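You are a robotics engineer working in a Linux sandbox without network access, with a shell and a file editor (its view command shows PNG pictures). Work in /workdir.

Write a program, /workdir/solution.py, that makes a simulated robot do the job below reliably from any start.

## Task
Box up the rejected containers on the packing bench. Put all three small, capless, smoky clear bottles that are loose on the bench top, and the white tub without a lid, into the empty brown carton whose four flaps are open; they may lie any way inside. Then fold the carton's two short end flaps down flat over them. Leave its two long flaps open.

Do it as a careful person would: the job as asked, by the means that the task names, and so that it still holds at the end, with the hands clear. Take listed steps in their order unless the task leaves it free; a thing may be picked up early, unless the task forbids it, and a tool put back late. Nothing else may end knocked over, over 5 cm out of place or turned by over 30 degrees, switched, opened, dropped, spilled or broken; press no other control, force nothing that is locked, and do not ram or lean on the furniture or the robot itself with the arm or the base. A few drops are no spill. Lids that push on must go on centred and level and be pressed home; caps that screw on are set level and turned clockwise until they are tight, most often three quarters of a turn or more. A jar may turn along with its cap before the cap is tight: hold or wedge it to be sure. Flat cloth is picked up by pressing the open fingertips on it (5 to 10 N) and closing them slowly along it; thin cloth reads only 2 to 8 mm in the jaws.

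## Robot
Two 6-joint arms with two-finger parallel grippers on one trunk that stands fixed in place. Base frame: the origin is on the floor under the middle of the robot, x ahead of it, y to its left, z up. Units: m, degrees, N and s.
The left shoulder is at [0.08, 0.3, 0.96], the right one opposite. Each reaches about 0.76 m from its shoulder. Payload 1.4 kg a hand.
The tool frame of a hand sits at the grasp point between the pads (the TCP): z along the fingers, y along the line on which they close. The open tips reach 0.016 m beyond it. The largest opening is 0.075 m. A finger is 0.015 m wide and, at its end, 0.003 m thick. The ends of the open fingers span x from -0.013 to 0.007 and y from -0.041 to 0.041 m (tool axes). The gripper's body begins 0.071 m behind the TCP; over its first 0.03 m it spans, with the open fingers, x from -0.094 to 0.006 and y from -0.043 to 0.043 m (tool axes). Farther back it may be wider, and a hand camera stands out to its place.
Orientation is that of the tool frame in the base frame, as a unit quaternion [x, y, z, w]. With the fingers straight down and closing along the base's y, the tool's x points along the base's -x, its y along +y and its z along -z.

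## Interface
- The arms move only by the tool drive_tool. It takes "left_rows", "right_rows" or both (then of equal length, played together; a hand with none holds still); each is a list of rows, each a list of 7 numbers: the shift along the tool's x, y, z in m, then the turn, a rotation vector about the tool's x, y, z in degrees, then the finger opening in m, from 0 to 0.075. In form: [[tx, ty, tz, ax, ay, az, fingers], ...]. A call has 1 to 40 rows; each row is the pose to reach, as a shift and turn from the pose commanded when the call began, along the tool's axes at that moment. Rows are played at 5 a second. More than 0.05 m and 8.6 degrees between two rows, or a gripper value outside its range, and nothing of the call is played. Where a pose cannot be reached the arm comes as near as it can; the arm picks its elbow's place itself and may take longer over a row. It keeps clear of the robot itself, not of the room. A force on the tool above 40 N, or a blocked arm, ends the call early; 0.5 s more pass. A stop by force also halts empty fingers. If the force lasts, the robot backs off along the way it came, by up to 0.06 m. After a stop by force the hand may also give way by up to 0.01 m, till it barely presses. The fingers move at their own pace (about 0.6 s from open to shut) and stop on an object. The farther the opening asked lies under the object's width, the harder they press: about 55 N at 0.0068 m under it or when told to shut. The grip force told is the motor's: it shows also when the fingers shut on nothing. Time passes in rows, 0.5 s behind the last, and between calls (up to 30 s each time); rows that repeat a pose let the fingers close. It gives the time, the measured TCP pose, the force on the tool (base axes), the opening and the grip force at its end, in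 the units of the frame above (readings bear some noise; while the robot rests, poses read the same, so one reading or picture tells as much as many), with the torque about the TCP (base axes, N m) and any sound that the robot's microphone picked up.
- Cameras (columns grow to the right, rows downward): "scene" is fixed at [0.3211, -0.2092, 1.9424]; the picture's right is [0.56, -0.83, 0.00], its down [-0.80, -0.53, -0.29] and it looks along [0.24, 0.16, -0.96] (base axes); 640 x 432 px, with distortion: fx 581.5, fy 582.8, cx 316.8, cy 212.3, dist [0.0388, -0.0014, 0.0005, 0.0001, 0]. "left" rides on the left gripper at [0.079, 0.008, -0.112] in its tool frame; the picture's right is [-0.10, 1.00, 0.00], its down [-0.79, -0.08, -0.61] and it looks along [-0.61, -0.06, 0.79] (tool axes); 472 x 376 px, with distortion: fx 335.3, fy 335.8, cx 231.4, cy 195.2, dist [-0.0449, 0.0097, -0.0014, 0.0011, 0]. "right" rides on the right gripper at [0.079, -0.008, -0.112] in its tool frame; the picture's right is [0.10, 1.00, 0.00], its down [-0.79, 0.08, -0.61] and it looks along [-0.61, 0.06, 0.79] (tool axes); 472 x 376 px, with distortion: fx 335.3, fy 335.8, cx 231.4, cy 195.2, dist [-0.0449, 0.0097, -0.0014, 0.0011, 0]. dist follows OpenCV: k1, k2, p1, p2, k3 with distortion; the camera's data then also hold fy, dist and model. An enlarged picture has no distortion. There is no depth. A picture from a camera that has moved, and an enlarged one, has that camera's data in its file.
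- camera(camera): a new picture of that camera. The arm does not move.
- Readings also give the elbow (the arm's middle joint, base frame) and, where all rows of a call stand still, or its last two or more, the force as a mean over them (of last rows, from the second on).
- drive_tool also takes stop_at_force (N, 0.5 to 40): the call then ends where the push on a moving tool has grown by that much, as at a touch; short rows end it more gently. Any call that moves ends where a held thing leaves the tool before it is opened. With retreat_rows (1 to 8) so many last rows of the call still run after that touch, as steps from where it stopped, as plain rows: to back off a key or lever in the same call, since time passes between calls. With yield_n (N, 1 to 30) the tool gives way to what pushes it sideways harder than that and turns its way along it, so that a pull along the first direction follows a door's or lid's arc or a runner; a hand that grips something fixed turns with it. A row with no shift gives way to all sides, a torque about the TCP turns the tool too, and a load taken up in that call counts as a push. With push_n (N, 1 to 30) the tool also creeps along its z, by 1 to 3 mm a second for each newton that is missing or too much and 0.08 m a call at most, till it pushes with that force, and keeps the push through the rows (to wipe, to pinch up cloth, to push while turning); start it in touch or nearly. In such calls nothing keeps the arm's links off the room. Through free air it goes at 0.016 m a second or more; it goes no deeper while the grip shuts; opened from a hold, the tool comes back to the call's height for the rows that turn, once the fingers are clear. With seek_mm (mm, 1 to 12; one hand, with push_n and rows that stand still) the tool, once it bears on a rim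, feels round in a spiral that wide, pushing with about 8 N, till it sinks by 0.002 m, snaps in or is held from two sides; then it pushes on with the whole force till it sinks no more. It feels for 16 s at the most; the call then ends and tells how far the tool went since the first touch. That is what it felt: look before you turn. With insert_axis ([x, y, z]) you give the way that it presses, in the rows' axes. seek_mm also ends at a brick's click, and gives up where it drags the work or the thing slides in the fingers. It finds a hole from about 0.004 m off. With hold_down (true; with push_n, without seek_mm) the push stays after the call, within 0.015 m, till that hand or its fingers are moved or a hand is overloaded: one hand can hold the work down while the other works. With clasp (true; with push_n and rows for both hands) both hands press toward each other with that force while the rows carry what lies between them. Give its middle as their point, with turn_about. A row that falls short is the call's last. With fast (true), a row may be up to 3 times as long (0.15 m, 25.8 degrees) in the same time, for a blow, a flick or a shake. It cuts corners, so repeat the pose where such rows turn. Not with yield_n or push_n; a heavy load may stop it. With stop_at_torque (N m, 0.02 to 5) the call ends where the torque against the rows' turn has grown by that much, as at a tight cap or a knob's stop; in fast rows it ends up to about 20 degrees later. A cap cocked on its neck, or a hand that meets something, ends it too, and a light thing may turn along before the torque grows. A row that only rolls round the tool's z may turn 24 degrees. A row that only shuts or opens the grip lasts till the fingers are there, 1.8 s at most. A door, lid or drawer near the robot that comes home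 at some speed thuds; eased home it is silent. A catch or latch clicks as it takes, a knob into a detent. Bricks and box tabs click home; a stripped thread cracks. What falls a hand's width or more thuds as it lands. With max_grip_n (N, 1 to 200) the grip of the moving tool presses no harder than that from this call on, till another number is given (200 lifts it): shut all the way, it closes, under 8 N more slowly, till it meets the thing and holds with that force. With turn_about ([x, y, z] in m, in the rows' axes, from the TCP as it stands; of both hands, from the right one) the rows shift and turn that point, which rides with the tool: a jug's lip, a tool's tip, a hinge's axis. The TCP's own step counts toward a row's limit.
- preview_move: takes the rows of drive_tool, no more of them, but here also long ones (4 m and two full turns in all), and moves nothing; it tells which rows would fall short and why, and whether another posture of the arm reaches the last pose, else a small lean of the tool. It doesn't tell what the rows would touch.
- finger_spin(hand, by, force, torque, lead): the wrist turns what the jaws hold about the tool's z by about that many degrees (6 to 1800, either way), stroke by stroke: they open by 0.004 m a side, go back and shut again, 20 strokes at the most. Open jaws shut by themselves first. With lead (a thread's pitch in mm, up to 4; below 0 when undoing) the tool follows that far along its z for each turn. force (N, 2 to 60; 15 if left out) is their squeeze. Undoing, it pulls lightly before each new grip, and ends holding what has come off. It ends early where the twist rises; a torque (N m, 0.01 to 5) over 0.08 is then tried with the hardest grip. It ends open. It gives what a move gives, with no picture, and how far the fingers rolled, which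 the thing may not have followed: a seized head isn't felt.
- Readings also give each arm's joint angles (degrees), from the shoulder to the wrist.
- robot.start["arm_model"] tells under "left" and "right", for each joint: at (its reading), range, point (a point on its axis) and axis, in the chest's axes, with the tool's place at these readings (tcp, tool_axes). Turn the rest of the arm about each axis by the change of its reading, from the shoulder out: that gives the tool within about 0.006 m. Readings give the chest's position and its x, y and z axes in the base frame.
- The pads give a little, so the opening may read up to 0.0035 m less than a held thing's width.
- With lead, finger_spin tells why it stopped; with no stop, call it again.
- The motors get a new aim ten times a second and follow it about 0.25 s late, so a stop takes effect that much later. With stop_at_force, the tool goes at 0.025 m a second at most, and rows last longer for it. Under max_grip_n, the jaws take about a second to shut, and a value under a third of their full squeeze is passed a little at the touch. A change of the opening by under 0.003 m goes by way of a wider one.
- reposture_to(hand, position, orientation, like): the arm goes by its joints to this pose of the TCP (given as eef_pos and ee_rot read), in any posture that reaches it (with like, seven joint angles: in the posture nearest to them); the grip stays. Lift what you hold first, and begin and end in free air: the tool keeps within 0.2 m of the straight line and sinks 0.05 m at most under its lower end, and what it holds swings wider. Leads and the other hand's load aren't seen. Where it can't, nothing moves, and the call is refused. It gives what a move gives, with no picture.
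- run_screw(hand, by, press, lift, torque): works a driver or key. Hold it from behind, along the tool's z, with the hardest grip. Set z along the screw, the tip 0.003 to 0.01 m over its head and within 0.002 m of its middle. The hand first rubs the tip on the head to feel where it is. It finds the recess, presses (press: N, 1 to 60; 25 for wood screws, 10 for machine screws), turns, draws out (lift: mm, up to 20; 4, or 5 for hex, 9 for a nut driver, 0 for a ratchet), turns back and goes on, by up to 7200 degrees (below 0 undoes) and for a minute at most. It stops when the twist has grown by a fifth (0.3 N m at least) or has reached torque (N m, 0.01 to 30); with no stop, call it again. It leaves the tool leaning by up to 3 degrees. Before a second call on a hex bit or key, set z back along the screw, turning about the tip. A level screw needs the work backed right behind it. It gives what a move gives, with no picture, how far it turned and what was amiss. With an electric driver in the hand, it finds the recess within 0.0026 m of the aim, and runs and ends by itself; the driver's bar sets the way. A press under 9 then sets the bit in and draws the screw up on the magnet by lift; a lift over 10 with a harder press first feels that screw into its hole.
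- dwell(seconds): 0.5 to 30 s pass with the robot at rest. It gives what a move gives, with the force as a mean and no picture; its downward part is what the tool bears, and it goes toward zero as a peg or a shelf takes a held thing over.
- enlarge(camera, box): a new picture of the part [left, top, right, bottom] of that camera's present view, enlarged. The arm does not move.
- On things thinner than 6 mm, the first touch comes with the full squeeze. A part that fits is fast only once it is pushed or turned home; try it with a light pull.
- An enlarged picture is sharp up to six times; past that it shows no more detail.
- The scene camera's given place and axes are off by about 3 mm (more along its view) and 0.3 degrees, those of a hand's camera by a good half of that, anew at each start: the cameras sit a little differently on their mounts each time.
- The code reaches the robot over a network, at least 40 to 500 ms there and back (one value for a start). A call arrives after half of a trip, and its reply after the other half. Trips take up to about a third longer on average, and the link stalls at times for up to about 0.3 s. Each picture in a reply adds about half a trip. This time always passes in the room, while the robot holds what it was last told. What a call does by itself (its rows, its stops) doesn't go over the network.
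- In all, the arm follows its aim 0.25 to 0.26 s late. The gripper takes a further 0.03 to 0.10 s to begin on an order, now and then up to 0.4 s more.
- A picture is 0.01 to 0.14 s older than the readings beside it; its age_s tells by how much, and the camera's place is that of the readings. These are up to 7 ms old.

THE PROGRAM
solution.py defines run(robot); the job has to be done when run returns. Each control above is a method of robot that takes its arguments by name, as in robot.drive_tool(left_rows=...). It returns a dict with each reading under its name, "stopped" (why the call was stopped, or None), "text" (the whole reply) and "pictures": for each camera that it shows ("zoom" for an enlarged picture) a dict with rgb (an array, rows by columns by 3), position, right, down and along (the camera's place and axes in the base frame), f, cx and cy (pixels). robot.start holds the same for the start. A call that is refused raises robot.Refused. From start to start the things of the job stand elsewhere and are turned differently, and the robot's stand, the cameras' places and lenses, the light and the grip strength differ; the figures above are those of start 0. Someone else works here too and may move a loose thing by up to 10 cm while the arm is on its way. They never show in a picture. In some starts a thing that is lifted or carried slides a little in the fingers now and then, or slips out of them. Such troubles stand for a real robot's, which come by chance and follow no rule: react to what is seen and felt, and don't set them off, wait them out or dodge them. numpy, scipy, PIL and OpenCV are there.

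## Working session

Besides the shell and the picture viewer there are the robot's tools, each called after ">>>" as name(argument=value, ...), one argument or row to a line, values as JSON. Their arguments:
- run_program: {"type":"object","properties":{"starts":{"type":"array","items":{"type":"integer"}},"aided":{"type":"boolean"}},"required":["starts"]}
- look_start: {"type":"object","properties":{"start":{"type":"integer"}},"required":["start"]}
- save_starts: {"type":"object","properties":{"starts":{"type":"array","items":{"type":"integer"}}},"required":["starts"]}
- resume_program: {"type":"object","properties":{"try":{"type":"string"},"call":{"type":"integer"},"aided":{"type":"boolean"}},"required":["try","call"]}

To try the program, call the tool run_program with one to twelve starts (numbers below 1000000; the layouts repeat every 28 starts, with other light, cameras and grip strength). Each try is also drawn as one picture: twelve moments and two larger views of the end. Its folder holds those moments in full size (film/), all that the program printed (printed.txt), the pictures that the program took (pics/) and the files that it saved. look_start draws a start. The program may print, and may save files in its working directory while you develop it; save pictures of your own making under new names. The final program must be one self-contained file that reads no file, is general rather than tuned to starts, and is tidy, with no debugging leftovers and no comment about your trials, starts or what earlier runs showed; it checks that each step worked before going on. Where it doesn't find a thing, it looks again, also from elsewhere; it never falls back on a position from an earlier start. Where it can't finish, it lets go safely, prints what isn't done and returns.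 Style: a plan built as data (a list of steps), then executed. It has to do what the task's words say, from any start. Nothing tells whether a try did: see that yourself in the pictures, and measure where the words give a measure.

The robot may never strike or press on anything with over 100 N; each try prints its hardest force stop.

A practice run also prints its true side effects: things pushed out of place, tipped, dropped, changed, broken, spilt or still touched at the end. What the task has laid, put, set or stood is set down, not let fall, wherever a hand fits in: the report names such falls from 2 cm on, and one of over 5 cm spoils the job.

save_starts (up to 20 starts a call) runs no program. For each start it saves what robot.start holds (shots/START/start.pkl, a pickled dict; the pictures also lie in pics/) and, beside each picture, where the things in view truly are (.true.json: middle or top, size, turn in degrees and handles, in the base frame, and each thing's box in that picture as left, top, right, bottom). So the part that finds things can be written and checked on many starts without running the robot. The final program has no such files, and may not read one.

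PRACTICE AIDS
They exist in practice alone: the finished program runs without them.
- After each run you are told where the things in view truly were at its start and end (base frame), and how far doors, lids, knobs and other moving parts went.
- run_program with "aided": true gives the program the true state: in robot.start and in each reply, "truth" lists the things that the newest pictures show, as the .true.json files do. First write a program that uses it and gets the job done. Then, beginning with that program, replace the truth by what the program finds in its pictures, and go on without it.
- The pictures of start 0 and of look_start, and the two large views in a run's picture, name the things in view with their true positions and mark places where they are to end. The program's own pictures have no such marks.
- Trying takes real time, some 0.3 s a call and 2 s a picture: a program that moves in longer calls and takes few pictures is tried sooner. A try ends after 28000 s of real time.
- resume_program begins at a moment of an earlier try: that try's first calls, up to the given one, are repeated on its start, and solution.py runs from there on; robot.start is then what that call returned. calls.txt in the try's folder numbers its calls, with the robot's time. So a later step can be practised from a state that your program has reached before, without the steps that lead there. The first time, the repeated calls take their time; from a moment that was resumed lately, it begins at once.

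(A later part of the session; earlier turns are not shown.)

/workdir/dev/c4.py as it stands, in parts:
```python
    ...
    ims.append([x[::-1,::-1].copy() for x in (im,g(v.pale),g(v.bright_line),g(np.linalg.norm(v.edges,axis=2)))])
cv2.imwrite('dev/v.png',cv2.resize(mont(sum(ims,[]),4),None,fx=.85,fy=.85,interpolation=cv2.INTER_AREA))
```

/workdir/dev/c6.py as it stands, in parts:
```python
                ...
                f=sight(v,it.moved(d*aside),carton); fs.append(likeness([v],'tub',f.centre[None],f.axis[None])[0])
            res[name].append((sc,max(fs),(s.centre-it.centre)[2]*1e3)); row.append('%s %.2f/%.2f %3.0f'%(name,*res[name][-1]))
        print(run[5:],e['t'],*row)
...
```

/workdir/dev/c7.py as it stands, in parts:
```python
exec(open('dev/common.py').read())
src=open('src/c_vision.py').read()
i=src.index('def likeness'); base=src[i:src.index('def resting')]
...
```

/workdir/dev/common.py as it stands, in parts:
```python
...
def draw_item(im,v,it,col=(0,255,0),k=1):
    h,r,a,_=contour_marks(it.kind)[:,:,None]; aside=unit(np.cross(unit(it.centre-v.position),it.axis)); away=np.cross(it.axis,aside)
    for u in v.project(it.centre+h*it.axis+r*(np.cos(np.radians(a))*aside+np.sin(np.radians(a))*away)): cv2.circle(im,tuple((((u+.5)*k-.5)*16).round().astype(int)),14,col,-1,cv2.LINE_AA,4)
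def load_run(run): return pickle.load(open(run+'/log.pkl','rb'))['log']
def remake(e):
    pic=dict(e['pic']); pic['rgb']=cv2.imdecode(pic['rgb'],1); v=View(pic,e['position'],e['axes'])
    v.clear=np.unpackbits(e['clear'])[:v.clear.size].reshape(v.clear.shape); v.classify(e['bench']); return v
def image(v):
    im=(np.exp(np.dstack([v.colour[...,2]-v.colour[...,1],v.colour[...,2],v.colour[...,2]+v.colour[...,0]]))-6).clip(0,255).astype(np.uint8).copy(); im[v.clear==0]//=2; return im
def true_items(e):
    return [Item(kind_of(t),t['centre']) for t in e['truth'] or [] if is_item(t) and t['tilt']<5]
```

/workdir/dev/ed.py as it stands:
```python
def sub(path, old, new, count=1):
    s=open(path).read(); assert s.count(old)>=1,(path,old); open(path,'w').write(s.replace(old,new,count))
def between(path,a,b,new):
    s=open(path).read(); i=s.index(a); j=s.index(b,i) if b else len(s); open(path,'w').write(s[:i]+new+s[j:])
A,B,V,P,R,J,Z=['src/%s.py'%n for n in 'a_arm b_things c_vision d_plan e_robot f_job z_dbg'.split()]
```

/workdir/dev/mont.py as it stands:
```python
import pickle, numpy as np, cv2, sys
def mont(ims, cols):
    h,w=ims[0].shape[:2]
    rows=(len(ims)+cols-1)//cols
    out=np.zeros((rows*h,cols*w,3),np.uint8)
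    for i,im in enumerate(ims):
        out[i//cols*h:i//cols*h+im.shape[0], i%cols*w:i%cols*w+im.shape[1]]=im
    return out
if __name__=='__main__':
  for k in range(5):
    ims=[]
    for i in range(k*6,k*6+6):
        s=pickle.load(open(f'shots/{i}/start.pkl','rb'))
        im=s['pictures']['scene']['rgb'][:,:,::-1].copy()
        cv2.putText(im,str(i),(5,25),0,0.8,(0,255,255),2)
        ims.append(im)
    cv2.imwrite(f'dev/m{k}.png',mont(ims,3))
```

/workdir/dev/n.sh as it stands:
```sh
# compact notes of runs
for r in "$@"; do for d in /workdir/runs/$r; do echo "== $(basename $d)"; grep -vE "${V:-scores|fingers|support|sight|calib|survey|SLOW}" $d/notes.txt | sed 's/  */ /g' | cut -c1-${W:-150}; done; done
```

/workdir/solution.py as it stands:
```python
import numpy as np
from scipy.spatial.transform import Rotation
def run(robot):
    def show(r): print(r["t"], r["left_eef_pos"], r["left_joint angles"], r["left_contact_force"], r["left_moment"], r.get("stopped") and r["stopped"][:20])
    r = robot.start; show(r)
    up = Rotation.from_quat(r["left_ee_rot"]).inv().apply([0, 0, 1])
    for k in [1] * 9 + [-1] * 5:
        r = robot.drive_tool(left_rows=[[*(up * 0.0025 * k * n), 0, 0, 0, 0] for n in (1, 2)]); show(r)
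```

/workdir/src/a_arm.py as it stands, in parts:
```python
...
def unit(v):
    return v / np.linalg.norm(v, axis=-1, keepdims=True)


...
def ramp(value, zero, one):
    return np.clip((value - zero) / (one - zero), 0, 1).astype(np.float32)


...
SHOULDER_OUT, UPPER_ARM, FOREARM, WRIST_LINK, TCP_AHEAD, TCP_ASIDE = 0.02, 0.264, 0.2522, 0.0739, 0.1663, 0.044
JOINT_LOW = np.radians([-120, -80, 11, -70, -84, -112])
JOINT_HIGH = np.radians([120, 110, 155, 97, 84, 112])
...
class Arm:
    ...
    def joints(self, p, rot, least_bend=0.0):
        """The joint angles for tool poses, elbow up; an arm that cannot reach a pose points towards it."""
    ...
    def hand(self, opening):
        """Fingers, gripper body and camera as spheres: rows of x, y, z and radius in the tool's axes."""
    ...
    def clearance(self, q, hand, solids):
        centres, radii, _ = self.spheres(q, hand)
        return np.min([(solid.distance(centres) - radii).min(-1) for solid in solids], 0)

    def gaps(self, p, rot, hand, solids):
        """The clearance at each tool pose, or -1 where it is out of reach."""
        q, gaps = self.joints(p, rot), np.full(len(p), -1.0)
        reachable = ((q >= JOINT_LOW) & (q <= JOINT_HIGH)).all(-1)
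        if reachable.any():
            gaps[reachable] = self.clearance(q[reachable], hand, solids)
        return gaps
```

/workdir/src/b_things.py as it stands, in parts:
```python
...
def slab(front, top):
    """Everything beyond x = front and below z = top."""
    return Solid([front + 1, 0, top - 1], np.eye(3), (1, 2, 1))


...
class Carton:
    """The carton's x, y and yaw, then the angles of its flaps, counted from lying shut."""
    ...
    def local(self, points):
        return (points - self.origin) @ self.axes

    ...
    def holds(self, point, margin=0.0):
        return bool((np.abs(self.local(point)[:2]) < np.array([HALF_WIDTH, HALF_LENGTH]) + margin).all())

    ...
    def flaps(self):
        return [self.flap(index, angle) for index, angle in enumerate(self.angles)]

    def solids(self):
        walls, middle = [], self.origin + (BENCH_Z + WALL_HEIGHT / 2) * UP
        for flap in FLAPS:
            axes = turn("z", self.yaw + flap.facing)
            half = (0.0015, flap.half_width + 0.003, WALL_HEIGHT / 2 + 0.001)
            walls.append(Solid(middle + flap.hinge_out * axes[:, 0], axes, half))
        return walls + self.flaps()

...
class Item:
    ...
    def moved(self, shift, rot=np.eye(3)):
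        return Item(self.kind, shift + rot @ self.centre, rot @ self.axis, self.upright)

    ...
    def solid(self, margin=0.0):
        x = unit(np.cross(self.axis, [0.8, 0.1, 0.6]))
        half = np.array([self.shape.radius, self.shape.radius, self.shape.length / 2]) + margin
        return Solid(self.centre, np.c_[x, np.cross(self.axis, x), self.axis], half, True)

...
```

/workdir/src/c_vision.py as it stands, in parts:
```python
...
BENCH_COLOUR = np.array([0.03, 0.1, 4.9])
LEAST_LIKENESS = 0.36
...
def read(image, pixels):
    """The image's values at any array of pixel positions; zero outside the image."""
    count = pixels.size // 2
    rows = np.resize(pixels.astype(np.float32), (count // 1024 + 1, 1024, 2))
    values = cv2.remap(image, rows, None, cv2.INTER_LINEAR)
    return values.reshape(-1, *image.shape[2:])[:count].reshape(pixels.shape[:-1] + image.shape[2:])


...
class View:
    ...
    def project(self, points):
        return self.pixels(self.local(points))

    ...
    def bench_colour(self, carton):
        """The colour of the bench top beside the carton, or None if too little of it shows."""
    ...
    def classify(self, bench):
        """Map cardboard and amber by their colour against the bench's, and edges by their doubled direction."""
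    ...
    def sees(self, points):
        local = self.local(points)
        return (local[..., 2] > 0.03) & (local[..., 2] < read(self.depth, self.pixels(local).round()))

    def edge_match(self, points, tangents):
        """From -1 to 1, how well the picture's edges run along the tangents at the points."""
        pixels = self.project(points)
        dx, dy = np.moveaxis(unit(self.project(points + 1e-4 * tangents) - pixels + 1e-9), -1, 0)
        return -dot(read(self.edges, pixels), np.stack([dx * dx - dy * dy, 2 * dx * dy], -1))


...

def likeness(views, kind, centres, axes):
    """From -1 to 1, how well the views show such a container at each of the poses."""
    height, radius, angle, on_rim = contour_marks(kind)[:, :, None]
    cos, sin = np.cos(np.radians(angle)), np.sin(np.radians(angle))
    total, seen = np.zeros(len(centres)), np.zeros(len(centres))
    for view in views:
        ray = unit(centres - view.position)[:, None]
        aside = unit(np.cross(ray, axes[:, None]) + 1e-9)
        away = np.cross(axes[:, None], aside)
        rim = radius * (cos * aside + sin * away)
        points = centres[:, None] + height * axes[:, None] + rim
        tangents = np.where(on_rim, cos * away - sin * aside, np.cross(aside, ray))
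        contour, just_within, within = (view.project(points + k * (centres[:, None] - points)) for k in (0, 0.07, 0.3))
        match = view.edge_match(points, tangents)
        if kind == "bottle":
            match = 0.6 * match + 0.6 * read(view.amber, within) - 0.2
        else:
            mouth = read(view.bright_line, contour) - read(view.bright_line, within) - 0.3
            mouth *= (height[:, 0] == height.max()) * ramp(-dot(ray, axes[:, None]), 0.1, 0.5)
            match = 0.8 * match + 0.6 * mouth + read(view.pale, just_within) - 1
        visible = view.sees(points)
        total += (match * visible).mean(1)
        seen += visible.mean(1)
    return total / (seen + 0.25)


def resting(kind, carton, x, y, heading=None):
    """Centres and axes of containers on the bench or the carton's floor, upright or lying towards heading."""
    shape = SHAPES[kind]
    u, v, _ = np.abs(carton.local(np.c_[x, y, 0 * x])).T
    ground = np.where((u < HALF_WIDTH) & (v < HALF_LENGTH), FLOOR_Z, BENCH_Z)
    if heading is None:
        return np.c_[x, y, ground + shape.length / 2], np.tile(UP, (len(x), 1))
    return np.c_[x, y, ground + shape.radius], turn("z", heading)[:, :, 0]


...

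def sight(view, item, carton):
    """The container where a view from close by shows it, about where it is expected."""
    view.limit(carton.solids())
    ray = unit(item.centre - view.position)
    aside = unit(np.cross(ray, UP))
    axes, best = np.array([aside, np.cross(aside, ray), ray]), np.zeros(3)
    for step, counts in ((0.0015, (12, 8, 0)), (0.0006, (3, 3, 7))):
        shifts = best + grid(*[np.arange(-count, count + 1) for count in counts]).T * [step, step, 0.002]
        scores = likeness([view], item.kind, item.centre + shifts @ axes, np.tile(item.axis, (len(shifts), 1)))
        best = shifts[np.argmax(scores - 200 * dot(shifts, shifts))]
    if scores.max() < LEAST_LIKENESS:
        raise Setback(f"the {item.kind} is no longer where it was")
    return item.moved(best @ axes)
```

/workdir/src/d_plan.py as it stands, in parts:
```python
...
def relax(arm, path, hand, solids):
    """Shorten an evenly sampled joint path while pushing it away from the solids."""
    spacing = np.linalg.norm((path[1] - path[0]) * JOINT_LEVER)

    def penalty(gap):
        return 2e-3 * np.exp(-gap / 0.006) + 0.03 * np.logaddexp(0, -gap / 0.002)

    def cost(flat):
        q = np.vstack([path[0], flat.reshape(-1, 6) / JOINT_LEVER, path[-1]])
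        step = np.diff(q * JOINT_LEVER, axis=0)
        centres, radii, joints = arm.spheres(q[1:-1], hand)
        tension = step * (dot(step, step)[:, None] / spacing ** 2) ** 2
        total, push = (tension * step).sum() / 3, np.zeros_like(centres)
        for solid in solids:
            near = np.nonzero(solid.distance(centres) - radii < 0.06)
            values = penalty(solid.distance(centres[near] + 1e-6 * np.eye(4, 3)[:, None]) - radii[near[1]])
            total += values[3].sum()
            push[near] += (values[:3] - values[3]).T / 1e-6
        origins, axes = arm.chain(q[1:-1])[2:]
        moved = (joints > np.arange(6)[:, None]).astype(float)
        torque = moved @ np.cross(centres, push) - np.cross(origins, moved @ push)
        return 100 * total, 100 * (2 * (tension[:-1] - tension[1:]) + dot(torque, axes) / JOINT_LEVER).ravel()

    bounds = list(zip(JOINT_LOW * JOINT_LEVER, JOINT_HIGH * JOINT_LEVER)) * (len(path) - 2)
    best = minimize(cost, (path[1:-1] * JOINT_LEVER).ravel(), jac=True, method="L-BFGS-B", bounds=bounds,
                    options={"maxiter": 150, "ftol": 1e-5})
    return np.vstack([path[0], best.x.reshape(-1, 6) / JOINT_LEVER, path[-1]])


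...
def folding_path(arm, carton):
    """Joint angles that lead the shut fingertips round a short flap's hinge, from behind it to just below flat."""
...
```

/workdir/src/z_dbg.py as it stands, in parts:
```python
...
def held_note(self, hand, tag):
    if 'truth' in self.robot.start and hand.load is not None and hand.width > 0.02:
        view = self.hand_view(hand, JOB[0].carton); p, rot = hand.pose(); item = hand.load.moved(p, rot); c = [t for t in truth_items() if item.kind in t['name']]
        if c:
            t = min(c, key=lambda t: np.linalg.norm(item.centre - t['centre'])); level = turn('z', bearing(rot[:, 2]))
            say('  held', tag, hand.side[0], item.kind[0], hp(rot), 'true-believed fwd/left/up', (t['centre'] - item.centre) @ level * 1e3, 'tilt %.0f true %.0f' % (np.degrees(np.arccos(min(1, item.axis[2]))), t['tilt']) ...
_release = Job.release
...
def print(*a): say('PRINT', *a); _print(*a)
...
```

>>> resume_program(
  try="017_start76",
  call=95,
)

```text
start 76: the program ran to its end; ended at 232 s after 14 calls; force stops 4, the hardest at 40 N; side effects: retain is still touched; picture: runs/018_start76/film.png
truly, at the start (base frame, m): retained sample bottle middle [0.636, -0.318, 0.862], turned 108.0 degrees; bench carton middle [0.593, -0.029, 0.871], turned 88.0 degrees; retained sample bottle middle [0.67, 0.183, 0.862], turned 18.0 degrees; cracked bottle middle [0.592, -0.401, 0.862], turned 86.0 degrees; small tub middle [0.679, 0.28, 0.869], turned -1.0 degrees; bench carton first short flap middle [0.599, 0.133, 0.968], turned to 100.0 degrees (shut 0.0, open 115.0); bench carton second short flap middle [0.586, -0.193, 0.968], turned to 103.0 degrees (shut 0.0, open 115.0); bench carton first long flap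 middle [0.476, -0.024, 0.973], turned to 106.0 degrees (shut 0.0, open 115.0); tool drawer middle [0.624, -0.4, 0.695], slid to 0.0 (shut 0.0, open 0.36); bench carton second long flap middle [0.713, -0.034, 0.972], turned to 109.0 degrees (shut 0.0, open 115.0)
truly, at the end (base frame, m): retained sample bottle middle [0.643, 0.01, 0.868], turned 170.0 degrees; bench carton middle [0.593, -0.029, 0.871], turned 88.0 degrees; retained sample bottle middle [0.642, 0.182, 0.865], turned 17.0 degrees; cracked bottle middle [0.586, 0.058, 0.868], turned 168.0 degrees; small tub middle [0.587, -0.022, 0.875], turned -69.0 degrees; bench carton first short flap middle [0.6, 0.133, 0.968], turned to 100.0 degrees (shut 0.0, open 115.0); bench carton second short flap middle [0.586, -0.193, 0.968], turned to 103.0 degrees (shut 0.0, open 115.0); bench carton second long flap middle [0.713, -0.034, 0.972], turned to 109.0 degrees (shut 0.0, open 115.0); parcel scale middle [0.89, 0.11, 0.847], turned 90.0 degrees; bench carton first long flap middle [0.476, -0.024, 0.973], turned to 106.0 degrees (shut 0.0, open 115.0); packed carton second short flap middle [0.874, 0.366, 0.92], turned to -0.0 degrees (shut 0.0, open 115.0); packed carton first long flap middle [0.817, 0.468, 0.928], turned to 3.7 degrees (shut 0.0, open 115.0); amber bottle middle [0.896, 0.446, 0.868], turned 50.0 degrees; packed carton middle [0.87, 0.47, 0.871], turned 92.0 degrees; amber bottle middle [0.894, 0.496, 0.868], turned 90.0 degrees; packed carton second long flap middle [0.923, 0.472, 0.93], turned to 6.7 degrees (shut 0.0, open 115.0)
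truly, parts that move: bench carton first short flap turns from 0 (shut) to 115 (open) degrees: 100 at the start, 100 to 100 on the way, 100 at the end; bench carton second short flap turns from 0 (shut) to 115 (open) degrees: 103 at the start, 103 to 103 on the way, 103 at the end; bench carton first long flap turns from 0 (shut) to 115 (open) degrees: 106 at the start, 106 to 106 on the way, 106 at the end; tool drawer slides from 0 (shut) to 360 (open) mm: 0 at the start, 0 to 0 on the way, 0 at the end; bench carton second long flap turns from 0 (shut) to 115 (open) degrees: 109 at the start, 109 to 109 on the way, 109 at the end; packed carton first long flap turns from 0 (shut) to 115 (open) degrees: 3.7 at the start, 3.7 to 3.7 on the way, 3.7 at the end; packed carton second short flap turns from 0 (shut) to 115 (open) degrees: -0 at the start, -0 to -0 on the way, -0 at the end; print button slides from 0 (shut) to 5 (open) mm: -0 at the start, -0 to -0 on the way, -0 at the end
215.9 [0.6725, 0.1828, 0.912] [-0.7, 68.9, 0.0, 29.6, 44.7, 30.4, -54.9] [-3.4, -1.4, -0.3] [-0.09, -0.08, -0.05] None
217.3 [0.6725, 0.1839, 0.9169] [-0.8, 69.5, 0.0, 26.8, 47.0, 31.0, -54.7] [9.2, 1.2, 0.3] [-0.01, 0.07, -0.04] None
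218.4 [0.6712, 0.1836, 0.9248] [-0.7, 68.4, 0.0, 27.4, 47.1, 30.9, -54.8] [-10.8, -0.9, -1.5] [-0.04, -0.1, -0.03] None
219.6 [0.6689, 0.1833, 0.9242] [-0.7, 68.8, 0.0, 26.4, 48.6, 30.9, -54.8] [-18.8, -1.2, -2.1] [-0.07, -0.13, -0.06] None
220.7 [0.6634, 0.183, 0.9083] [-0.8, 70.3, 0.0, 26.3, 50.0, 30.3, -54.9] [-7.2, -0.5, -2.0] [0.01, 0.01, -0.01] stopped in row 2 (le
221.8 [0.6629, 0.1826, 0.9203] [-0.8, 69.1, 0.0, 26.3, 50.4, 30.3, -54.9] [-14.9, -1.8, -3.4] [-0.07, -0.09, -0.01] None
223.1 [0.6583, 0.1831, 0.9082] [-0.9, 69.9, 0.0, 27.0, 51.2, 29.8, -54.9] [8.1, -0.1, -0.6] [-0.01, 0.05, 0.0] stopped in row 2 (le
224.2 [0.6608, 0.1834, 0.9311] [-0.9, 68.5, 0.0, 25.3, 52.0, 29.8, -55.0] [-10.8, -1.1, -0.7] [-0.02, -0.07, 0.0] None
225.5 [0.6517, 0.1819, 0.9108] [-1.0, 69.9, 0.0, 26.4, 53.6, 28.7, -55.0] [-5.7, 0.2, -1.3] [0.03, 0.02, 0.03] stopped in row 2 (le
226.6 [0.6526, 0.1816, 0.9281] [-1.0, 68.4, 0.0, 25.8, 54.0, 28.5, -55.1] [-30.5, -3.2, -3.2] [0.03, 0.03, -0.02] None
227.4 [0.6457, 0.1816, 0.9031] [-1.1, 69.8, 0.0, 27.8, 54.2, 28.3, -55.1] [12.2, 1.5, 0.2] [0.01, 0.08, 0.02] stopped in row 1 (le
228.5 [0.6485, 0.1817, 0.9084] [-1.1, 68.2, 0.0, 30.2, 51.8, 28.3, -55.1] [10.2, 0.3, 0.9] [-0.03, 0.08, 0.01] None
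229.7 [0.6481, 0.1814, 0.9114] [-1.1, 66.6, 0.0, 33.0, 49.9, 28.2, -55.1] [9.1, 1.9, 2.1] [0.08, 0.08, 0.05] None
230.8 [0.6474, 0.1802, 0.9106] [-1.0, 65.7, 0.0, 35.3, 48.1, 27.8, -55.0] [7.8, 1.0, 2.6] [0.11, 0.09, 0.1] None
232.0 [0.6473, 0.1793, 0.9105] [-1.0, 65.0, 0.0, 37.0, 46.5, 27.4, -54.8] [8.8, 1.9, 4.5] [0.09, 0.11, 0.02] None
```

```bash
cd /workdir; cat > dev/c8.py <<'E'
exec(open('dev/common.py').read())
ims=[]
for run in sorted(glob.glob('runs/%s_*'%sys.argv[1])):
    notes=[l.split() for l in open(run+'/notes.txt') if ' held ' in l and 'true-believed' in l]
    log=load_run(run)
    for n in notes:
        e=min([e for e in log if e['cam']!='scene'],key=lambda e:abs(e['t']-float(n[0]))); v=remake(e)
        im=cv2.imdecode(e['pic']['rgb'],1)[::-1,::-1,::-1]; im=(255*(im/255.)**0.55).astype(np.uint8)[120:376,130:350].copy()
        cv2.putText(im,'%s %.0f %s %s'%(run[-2:],e['t'],n[4],n[-1][2:]),(2,15),0,0.5,(0,255,255),1); ims.append(im)
cv2.imwrite('dev/v.png',mont(ims[:24],8))
E
OMP_NUM_THREADS=1 python3 dev/c8.py 017
```

```text
(no output)
```

View /workdir/dev/v.png

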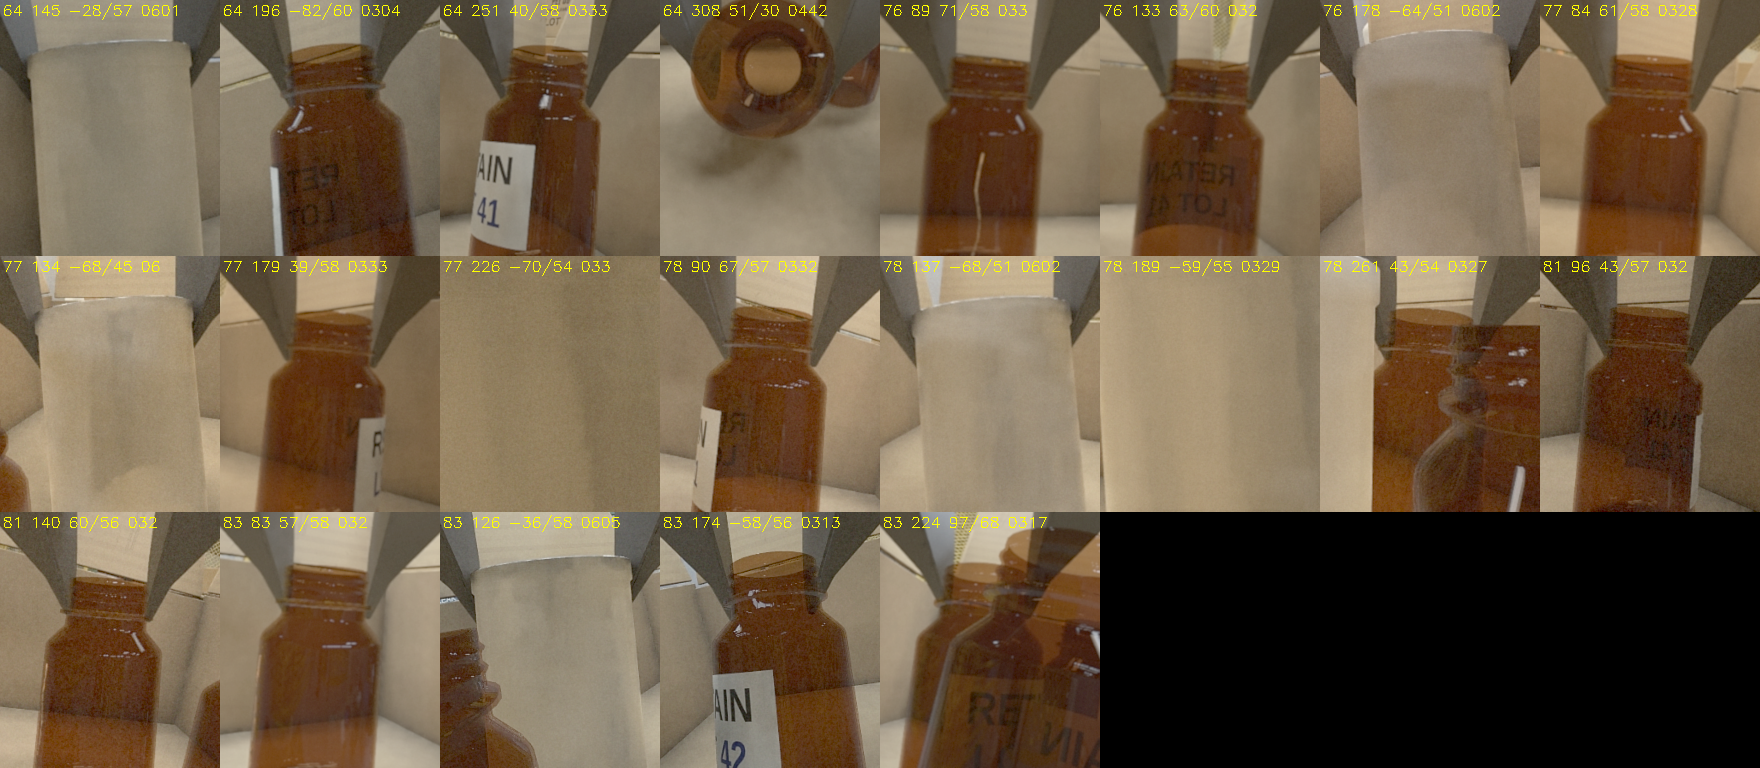

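```bash
cd /workdir; cat dev/t3.py
```

```text
exec(open('dev/common.py').read())
def hp(R):
    z=R[:,2]; return '%d/%d'%(round(float(bearing(z))),round(np.degrees(np.arccos(-z[2]))))
mode=sys.argv[1]
E={'0':np.zeros(9),'-':np.r_[np.radians([0,0,0,-3,0,0]),-0.016,0,0.001],'+':np.r_[np.radians([0,0,0,3.3,0,0]),0.012,0,0]}[mode]
ARMS={s:Arm(s,E) for s in SIDES}
for i in map(int,sys.argv[2:]):
  C,loose=from_truth(load_layout(i)); packed=[]; t=time.time(); out=''
  try:
    while loose:
        side=lambda it:"left" if C.local(it.centre)[1]>0 else "right"
        S=lambda it:C.solids()+[k.solid(-0.005*(k in packed)) for k in loose+packed if k is not it]+[slab(max(0.76,it.centre[0]+0.06),0.935)]
        G=sorted([best_grasp(ARMS[side(it)],it,S(it)) for it in loose],key=lambda g:-g.score)
        g=G[0]; it=g.item; a=ARMS[side(it)]; park=a.joints(np.array([0.27,0.4*a.sign,1.0]),tool_axes(0,25))
        P=[Placings(ARMS[side(k.item)],k.item.held(k.p,k.rot),C,packed) for k in G]
        op=min(0.075,held_width(it)+0.018); load=P[0].load; p,R=best_place(P)
        gap=a.gaps(p[None],R[None],P[0].body,C.solids())[0]; gap2=a.gaps(p[None],R[None],P[0].body,[k.solid() for k in packed]+[slab(2,0)])[0]
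        c=p+R@load.centre; drop=a.lowest(a.joints(p,R),load.spheres())-FLOOR_Z; c[2]=FLOOR_Z+it.shape.length/2
        gg=a.gaps(g.p[None],g.rot[None],a.hand(g.opening),S(it))[0]
        out+='|%s%s %2d>%2d/%2d %s d%d t%d'%(a.side[0],it.kind[0],min(gg*1e3,99),gap*1e3,min(gap2*1e3,99),(C.local(c)[:2]*1e3).round().astype(int).tolist(),drop*1e3,np.degrees(np.arccos((R@load.axis)[2])))
        for q0,q1,H,ob in((a.joints(g.p+LIFT*UP,g.rot),a.joints(p+LIFT*UP,R),np.r_[a.hand(held_width(it)),load.spheres()],[]),(a.joints(p+LIFT*UP,R),park,a.hand(op),[Item(it.kind,c).solid(-0.005)])):
            path=plan_path(a,q0,q1,H,S(it)[:-1]+[BENCH]+ob); out+=' %d'%(1e3*a.clearance(path,H,C.solids()).min())
        loose.remove(it); packed.append(Item(it.kind,c))
    for a in ARMS.values():
        q=folding_path(a,C); out+=' F%d'%(1e3*a.clearance(q,a.hand(0),C.flaps()[2:]).min())
  except Setback as e: out+=str(e)
  print(mode,i,out.replace(', ',','),'%.0fs'%(time.time()-t),flush=True)
```

```bash
cd /workdir; python3 - <<'E'
exec(open('dev/ed.py').read())
sub('dev/t3.py',"out+=' %d'%(1e3*a.clearance(path,H,C.solids()).min())","out+=' %d'%(1e3*a.clearance(path,H,C.solids()).min()); el=min(el,path[:,2].min())")
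sub('dev/t3.py',"        for q0,q1","        el=9\n        for q0,q1")
sub('dev/t3.py',"        loose.remove(it);","        out+=' e%d'%np.degrees(el); loose.remove(it);")
sub('dev/t3.py',"q=folding_path(a,C); out+=' F%d'%(1e3*a.clearance(q,a.hand(0),C.flaps()[2:]).min())","q=folding_path(a,C); out+=' F%d e%d'%(1e3*a.clearance(q,a.hand(0),C.flaps()[2:]).min(),np.degrees(q[:,2].min()))")
sub('dev/t3.py',"gap=a.gaps(p[None],R[None],P[0].body,C.solids())[0]; gap2=a.gaps(p[None],R[None],P[0].body,[k.solid() for k in packed]+[slab(2,0)])[0]","gap=a.clearance(a.joints(p,R),P[0].body,C.solids()); gap2=a.clearance(a.joints(p,R),P[0].body,[k.solid() for k in packed]+[slab(2,0)])")
sub('dev/t3.py',"gg=a.gaps(g.p[None],g.rot[None],a.hand(g.opening),S(it))[0]","gg=a.clearance(a.joints(g.p,g.rot),a.hand(g.opening),S(it))")
sub('dev/t3.py',"%s d%d t%d'%(a.side[0],it.kind[0],min(gg*1e3,99),gap*1e3,min(gap2*1e3,99),(C.local(c)[:2]*1e3).round().astype(int).tolist(),","d%d t%d'%(a.side[0],it.kind[0],min(gg*1e3,99),gap*1e3,min(gap2*1e3,99),")
E
export OMP_NUM_THREADS=1; (python3 dev/t3.py 0 19 26 20 8 17 27 > dev/o0.txt & python3 dev/t3.py + 19 26 20 > dev/o1.txt;  python3 dev/t3.py - 19 26 20 >> dev/o1.txt; wait); cat dev/o0.txt dev/o1.txt
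python3 - <<'E'
exec(open('dev/ed.py').read())
sub(A,'[-120, -80, 11,','[-120, -80, 15,')
between(A,'    def gaps(self','\n\n# -----' if False else None,'''    def gaps(self, p, rot, hand, solids):
        """The room to spare at each tool pose, from the solids and from full stretch; -1 where it is out of reach."""
        q, gaps = self.joints(p, rot), np.full(len(p), -1.0)
        reachable = ((q >= JOINT_LOW) & (q <= JOINT_HIGH)).all(-1)
        if reachable.any():
            slack = 0.3 * (np.cos(JOINT_LOW[2]) - np.cos(q[reachable, 2]))
            gaps[reachable] = np.minimum(self.clearance(q[reachable], hand, solids), slack)
        return gaps
''')
sub(P,'''    bounds = list(zip(JOINT_LOW * JOINT_LEVER, JOINT_HIGH * JOINT_LEVER)) * (len(path) - 2)
''','''    low = JOINT_LOW.copy()
    low[2] = min(path[0, 2], path[-1, 2], np.radians(25))
    bounds = list(zip(low * JOINT_LEVER, JOINT_HIGH * JOINT_LEVER)) * (len(path) - 2)
''')
E
echo; (python3 dev/t3.py 0 19 26 20 8 17 27 > dev/o0.txt & python3 dev/t3.py + 19 26 20 > dev/o1.txt;  python3 dev/t3.py - 19 26 20 >> dev/o1.txt; wait); cat dev/o0.txt dev/o1.txt; head -c 300 src/b_things.py
```

```text
0 19 |rb 36>18/99 d2 t2 20 20 e11|rb 55>13/36 d6 t2 14 14 e12|lt 99>19/ 6 d6 t3 19 21 e11|lb 23>20/ 3 d8 t3 21 21 e12 F30 e21 F30 e21 10s
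0 26 |lt 34>18/99 d0 t2 20 20 e21|lb 33>21/13 d1 t15 32 30 e15|rb 73>22/-2 d0 t0 24 24 e16|rb 41>12/13 d1 t4 14 13 e11 F34 e19 F30 e11 11s
0 20 |rb 35>22/99 d0 t0 28 28 e38|rb 58>23/29 d0 t0 31 23 e36|lt 28>20/ 5 d0 t4 24 24 e31|lb 26>22/12 d7 t8 30 32 e11 F50 e11 F49 e37 10s
0 8 |rb 29>23/99 d0 t0 32 24 e23|lt 99>22/26 d0 t15 29 29 e11|lb 22>22/19 d0 t10 32 31 e19|rb 13>22/12 d0 t14 15 32 e11 F51 e22 F50 e54 12s
0 17 |lb 38>23/99 d0 t8 34 30 e11|rb 23>22/45 d0 t6 23 23 e15|lt 23>22/16 d0 t9 27 27 e39|rb 15>22/11 d0 t9 20 22 e11 F53 e16 F53 e16 10s
0 27 |rb 46>22/99 d0 t3 32 31 e23|lt 59>20/26 d0 t6 21 21 e33|lb 22>21/ 2 d1 t14 27 30 e16|rb 19>22/12 d0 t15 21 23 e27 F32 e29 F51 e33 10s
+ 19 |rb 55>11/99 d0 t6 11 11 e23|rb 36>20/38 d4 t3 21 21 e12|lt 99>20/ 8 d1 t6 20 24 e20|lb 23>22/ 4 d6 t9 33 31 e13 F44 e13 F29 e14 10s
+ 26 |lt 34>10/99 d0 t2 10 11 e19|lb 33>22/10 d0 t10 25 25 e23|rb 73>22/13 d0 t2 23 23 e19|rb 41>20/10 d0 t1 26 26 e11 F50 e19 F32 e16 12s
+ 20 |rb 35>23/99 d0 t0 31 23 e34|rb 58>22/ 8 d0 t4 30 30 e41|lt 28>24/22 d0 t13 29 29 e12|lb 26>22/12 d2 t11 25 25 e14 F50 e26 F49 e44 10s
- 19 |rb 36> 7/99 d11 t11 7 7 e11|lt 99>14/19 d0 t6 15 15 e12|rb 55> 7/ 5 d11 t12 17 17 e11|lb 23>11/11 d9 t6 11 11 e11 F22 e16 F22 e16 10s
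- 26 |lb 33>18/99 d0 t6 20 20 e11|rb 73>11/12 d3 t2 11 11 e18|rb 41>19/17 d7 t3 19 19 e11|lt 34>19/ 5 d2 t6 21 21 e16 F44 e21 F32 e13 9s
- 20 |rb 35>22/99 d0 t4 32 30 e18|rb 58>23/20 d0 t4 24 24 e33|lt 28>17/ 7 d0 t1 21 21 e26|lb 22>21/ 5 d0 t10 22 22 e11 F31 e18 F52 e15 9s

0 19 |rb 36>12/99 d1 t5 23 23 e23|rb 55>10/33 d6 t11 10 10 e25|lt 99>18/-1 d3 t6 19 20 e25|lb 23> 9/13 d0 t4 10 10 e24 F22 e31 F22 e31 10s
0 26 |lt 34>10/99 d1 t3 10 12 e25|lb 33>21/ 6 d0 t4 27 27 e26|rb 73>18/10 d0 t9 18 18 e25|rb 41>12/11 d3 t6 26 25 e23 F31 e26 F32 e30 10s
0 20 |rb 35>22/99 d0 t3 27 27 e47|rb 58>22/20 d0 t1 22 22 e32|lt 28>20/ 9 d0 t7 22 23 e37|lb 26>22/ 3 d0 t7 30 30 e25 F31 e32 F49 e37 11s
0 8 |rb 29>23/99 d0 t0 23 23 e45|lt 99> 9/30 d0 t0 10 13 e33|lb 22>23/11 d0 t2 24 24 e40|rb 11>20/13 d0 t3 14 20 e36 F44 e29 F50 e54 13s
0 17 |lb 38>24/99 d0 t11 42 33 e28|rb 23>22/30 d0 t5 23 23 e27|lt 23>22/ 3 d0 t9 22 27 e39|rb 17>22/12 d0 t11 20 32 e25 F32 e40 F32 e40 11s
0 27 |rb 46>22/99 d0 t0 23 23 e41|lt 59>19/19 d0 t4 21 21 e28|lb 22>16/ 9 d8 t6 27 27 e25|rb 19>22/16 d0 t8 21 26 e25 F32 e29 F51 e33 12s
+ 19 |rb 55>11/99 d0 t6 11 11 e25|rb 36>19/37 d4 t5 19 19 e25|lt 99>20/ 8 d2 t6 20 22 e25|lb 23>18/ 0 d1 t4 22 22 e25 F41 e25 F41 e25 10s
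+ 26 |lt 34>10/99 d0 t2 10 11 e25|lb 33>21/10 d0 t9 28 28 e25|rb 73>18/21 d1 t3 23 23 e24|rb 41>21/12 d1 t3 26 26 e25 F34 e30 F30 e26 11s
+ 20 |rb 35>22/99 d0 t0 23 23 e34|rb 58>25/ 9 d0 t0 40 34 e40|lt 28>22/12 d0 t9 27 27 e32|lb 26>21/10 d2 t10 30 29 e25 F47 e32 F49 e44 11s
- 19 |rb 36> 3/99 d3 t13 6 6 e26|lt 99>10/62 d7 t8 14 14 e22|rb 55> 8/ 9 d12 t8 8 8 e23|lb 23> 5/15 d3 t1 5 5 e19 F20 e25 F20 e25 10s
- 26 |lb 33>13/99 d3 t6 16 16 e23|rb 73>15/14 d5 t5 22 22 e24|rb 41>12/16 d3 t3 12 12 e22|lt 34>17/10 d6 t4 18 18 e24 F39 e28 F23 e25 9s
- 20 |rb 35>21/99 d0 t8 24 24 e29|rb 58>19/ 7 d0 t5 19 19 e30|lt 28>17/20 d0 t1 21 21 e26|lb 22>19/ 3 d2 t10 25 25 e25 F28 e26 F45 e32 11s


# ---------------------------------------------------------------- the things on the bench

BENCH_Z = 0.82
FLOOR_Z = BENCH_Z + 0.006
HALF_LENGTH, HALF_WIDTH, WALL_HEIGHT = 0.155, 0.105, 0.102
Flap = namedtuple("Flap", "facing hinge_out hinge_z half_width length")
# The left and right short flaps, 
```

```bash
cd /workdir; python3 - <<'E'
exec(open('dev/ed.py').read())
# far half of the mouth is hidden when the mouth faces away
sub(V,'''        visible = view.sees(points)
''','''        visible = view.sees(points) & ~(at_mouth & (sin[:, 0] > 0.2) & (facing < 0))
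''')
sub(V,'''    total, seen = np.zeros(len(centres)), np.zeros(len(centres))
''','''    at_mouth, total, seen = height[:, 0] == height.max(), np.zeros(len(centres)), np.zeros(len(centres))
''')
sub(V,'''        match = view.edge_match(points, tangents)
        if kind''','''        match, facing = view.edge_match(points, tangents), dot(unit(view.position - points), axes[:, None])
        if kind''')
sub(V,'''            mouth *= (height[:, 0] == height.max()) * ramp(-dot(ray, axes[:, None]), 0.1, 0.5)
''','''            mouth *= at_mouth * ramp(facing, 0.1, 0.5)
''')
E
cat > dev/c9.py <<'E'
exec(open('dev/common.py').read())
src=open('src/c_vision.py').read()
i=src.index('def likeness'); base=src[i:src.index('def resting')]
old=open('runs/017_start81/solution.py').read(); old=old[old.index('def likeness'):old.index('def resting')]
variants={'old':old,'new':base}
exec(src[src.index('def sight'):].replace('< LEAST_LIKENESS','< -9'))
res={(k,kind):[] for k in variants for kind in SHAPES}
for run in sorted(glob.glob('runs/0[0-9][0-9]_*')):
    if not os.path.exists(run+'/log.pkl') or run<'runs/010' or '012_' in run: continue
    last=dict.fromkeys(['scene','left','right'],BENCH_COLOUR)
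    log=load_run(run); c0=[e['carton'] for e in log if e['carton'] is not None][0]
    for k,e in enumerate(log):
        if e['cam']=='scene': continue
        v=remake(e); carton=Carton(c0 if e['carton'] is None else e['carton'])
        b=v.bench_colour(carton)
        if b is not None: last[e['cam']]=b
        v.classify(last[e['cam']])
        if not e['step'].startswith('pack'): continue
        kind='tub' if e['width']>0.07 else 'bottle' if 0.055<e['width']<0.059 else None
        its=[i for i in true_items(e) if i.kind==kind and 0.1<v.local(i.centre)[2]<0.3 and np.abs(v.project(i.centre)[0]-236)<60 and not carton.holds(i.centre)]
        if not its: continue
        it=min(its,key=lambda i:v.local(i.centre)[2]); row=[]
        for name,code in variants.items():
            exec(code); s=sight(v,it,carton); sc=likeness([v],kind,s.centre[None],s.axis[None])[0]
            aside=unit(np.cross(it.centre-v.position,UP)); fs=[]
            for d in (-0.045,0.045):
                f=sight(v,it.moved(d*aside),carton); fs.append(likeness([v],kind,f.centre[None],f.axis[None])[0])
            res[name,kind].append((sc,max(fs),*(s.centre-it.centre)*1e3)); row.append('%s %.2f/%.2f %3.0f'%(name,*np.array(res[name,kind][-1])[[0,1,4]]))
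        if sc<0.47 or max(fs)>0.34 or abs(res['new',kind][-1][4]-res['old',kind][-1][4])>2 or res['old',kind][-1][0]<0.4: print(run[5:],e['t'],kind,*row)
for k,a in res.items(): a=np.array(a); print(k,len(a),np.percentile(a[:,0],[0,10,50]),np.percentile(a[:,1],[50,90,100]),a[:,2:].std(0))
E
OMP_NUM_THREADS=1 python3 dev/c9.py | sed 's/  */ /g'
```

```text
010_start30 61.2 tub old 0.51/0.18 -1 new 0.47/0.15 -1
010_start32 91.4 tub old 0.47/0.05 1 new 0.46/0.08 0
010_start32 174.1 bottle old 0.53/0.20 2 new 0.46/0.20 2
010_start32 176.2 bottle old 0.50/0.09 4 new 0.45/0.11 2
010_start34 204.6 bottle old 0.51/0.18 2 new 0.45/0.14 2
010_start37 91.6 bottle old 0.59/0.35 0 new 0.59/0.35 0
010_start37 93.9 bottle old 0.65/0.38 1 new 0.65/0.38 1
010_start39 95.3 tub old 0.49/0.08 1 new 0.43/0.13 1
011_start30 61.6 tub old 0.52/0.18 -1 new 0.46/0.21 -1
011_start37 94.7 bottle old 0.60/0.39 1 new 0.60/0.39 1
011_start37 97.0 bottle old 0.65/0.44 1 new 0.65/0.44 1
011_start42 50.4 tub old 0.49/-0.01 -1 new 0.47/0.03 -1
011_start42 181.3 bottle old 0.55/0.23 3 new 0.51/0.19 1
013_start74 147.2 tub old 0.47/0.07 1 new 0.43/0.15 1
013_start82 225.4 tub old 0.49/0.07 -1 new 0.51/0.10 3
017_start64 114.4 tub old 0.49/0.05 -2 new 0.46/0.09 -1
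017_start76 152.4 tub old 0.49/0.15 3 new 0.42/0.19 3
017_start76 154.9 tub old 0.46/0.06 4 new 0.44/0.15 5
017_start77 110.7 tub old 0.52/0.04 -1 new 0.46/0.05 -1
017_start77 158.4 bottle old 0.53/0.21 2 new 0.51/0.21 -11
017_start81 158.6 tub old 0.27/0.03 1 new 0.32/0.09 -1
017_start81 173.9 tub old 0.22/0.02 1 new 0.32/0.09 -1
017_start81 189.3 tub old 0.34/0.05 2 new 0.34/0.19 1
017_start81 204.3 tub old 0.31/0.04 2 new 0.34/0.14 -1
017_start81 220.4 tub old 0.30/0.05 2 new 0.34/0.12 -1
017_start81 235.9 tub old 0.35/0.05 2 new 0.37/0.05 -1
017_start83 103.7 tub old 0.55/0.17 2 new 0.47/0.08 2
017_start83 202.8 bottle old 0.57/0.15 5 new 0.52/0.10 2
('old', 'bottle') 119 [0.48 0.52 0.6 ] [0.17 0.28 0.44] [3.2 3.91 1.34]
('old', 'tub') 46 [0.22 0.34 0.52] [0.09 0.22 0.29] [2.46 4.03 1.36]
('new', 'bottle') 119 [0.45 0.49 0.59] [0.16 0.27 0.44] [3.19 3.9 1.84]
('new', 'tub') 46 [0.32 0.35 0.48] [0.13 0.21 0.23] [2.51 4.16 1.58]
```

```bash
cd /workdir; cat > dev/c4.py <<'E'
exec(open('dev/common.py').read())
ims=[]; LEAST_LIKENESS=-9
for run,t in [('017_start81',158.6),('017_start81',235.9),('017_start76',152.4)]:
    e=min(load_run('runs/'+run),key=lambda e:abs(e['t']-t)); v=remake(e); carton=Carton(e['carton']); print(e['bench'],v.bench_colour(carton))
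    it=[i for i in true_items(e) if i.kind=='tub'][0]; s=sight(v,it,carton)
    print('tub colour', read(v.colour,v.project(s.centre+np.linspace(0,.04,3)[:,None]*UP))-e['bench'])
    im=image(v); draw_item(im,v,s)
    g=lambda m:np.dstack([(np.clip(m,0,1)*255).astype(np.uint8)]*3)
    ims.append([x[::-1,::-1].copy() for x in (im,g(v.pale),g(np.linalg.norm(v.edges,axis=2)))])
cv2.imwrite('dev/v.png',cv2.resize(mont(sum(ims,[]),3),None,fx=.85,fy=.85,interpolation=cv2.INTER_AREA))
E
OMP_NUM_THREADS=1 python3 dev/c4.py
```

```text
[-0.01  0.04  5.09] None
tub colour [[-0.01  0.13 -0.75]
 [-0.01  0.15 -0.87]
 [-0.    0.17 -0.91]]
[-0.01  0.04  5.09] None
tub colour [[-0.    0.11 -0.7 ]
 [ 0.01  0.15 -0.82]
 [ 0.01  0.14 -0.84]]
[0.05 0.09 4.95] None
tub colour [[ 0.01  0.13 -0.63]
 [ 0.01  0.14 -0.68]
 [ 0.01  0.16 -0.65]]
```

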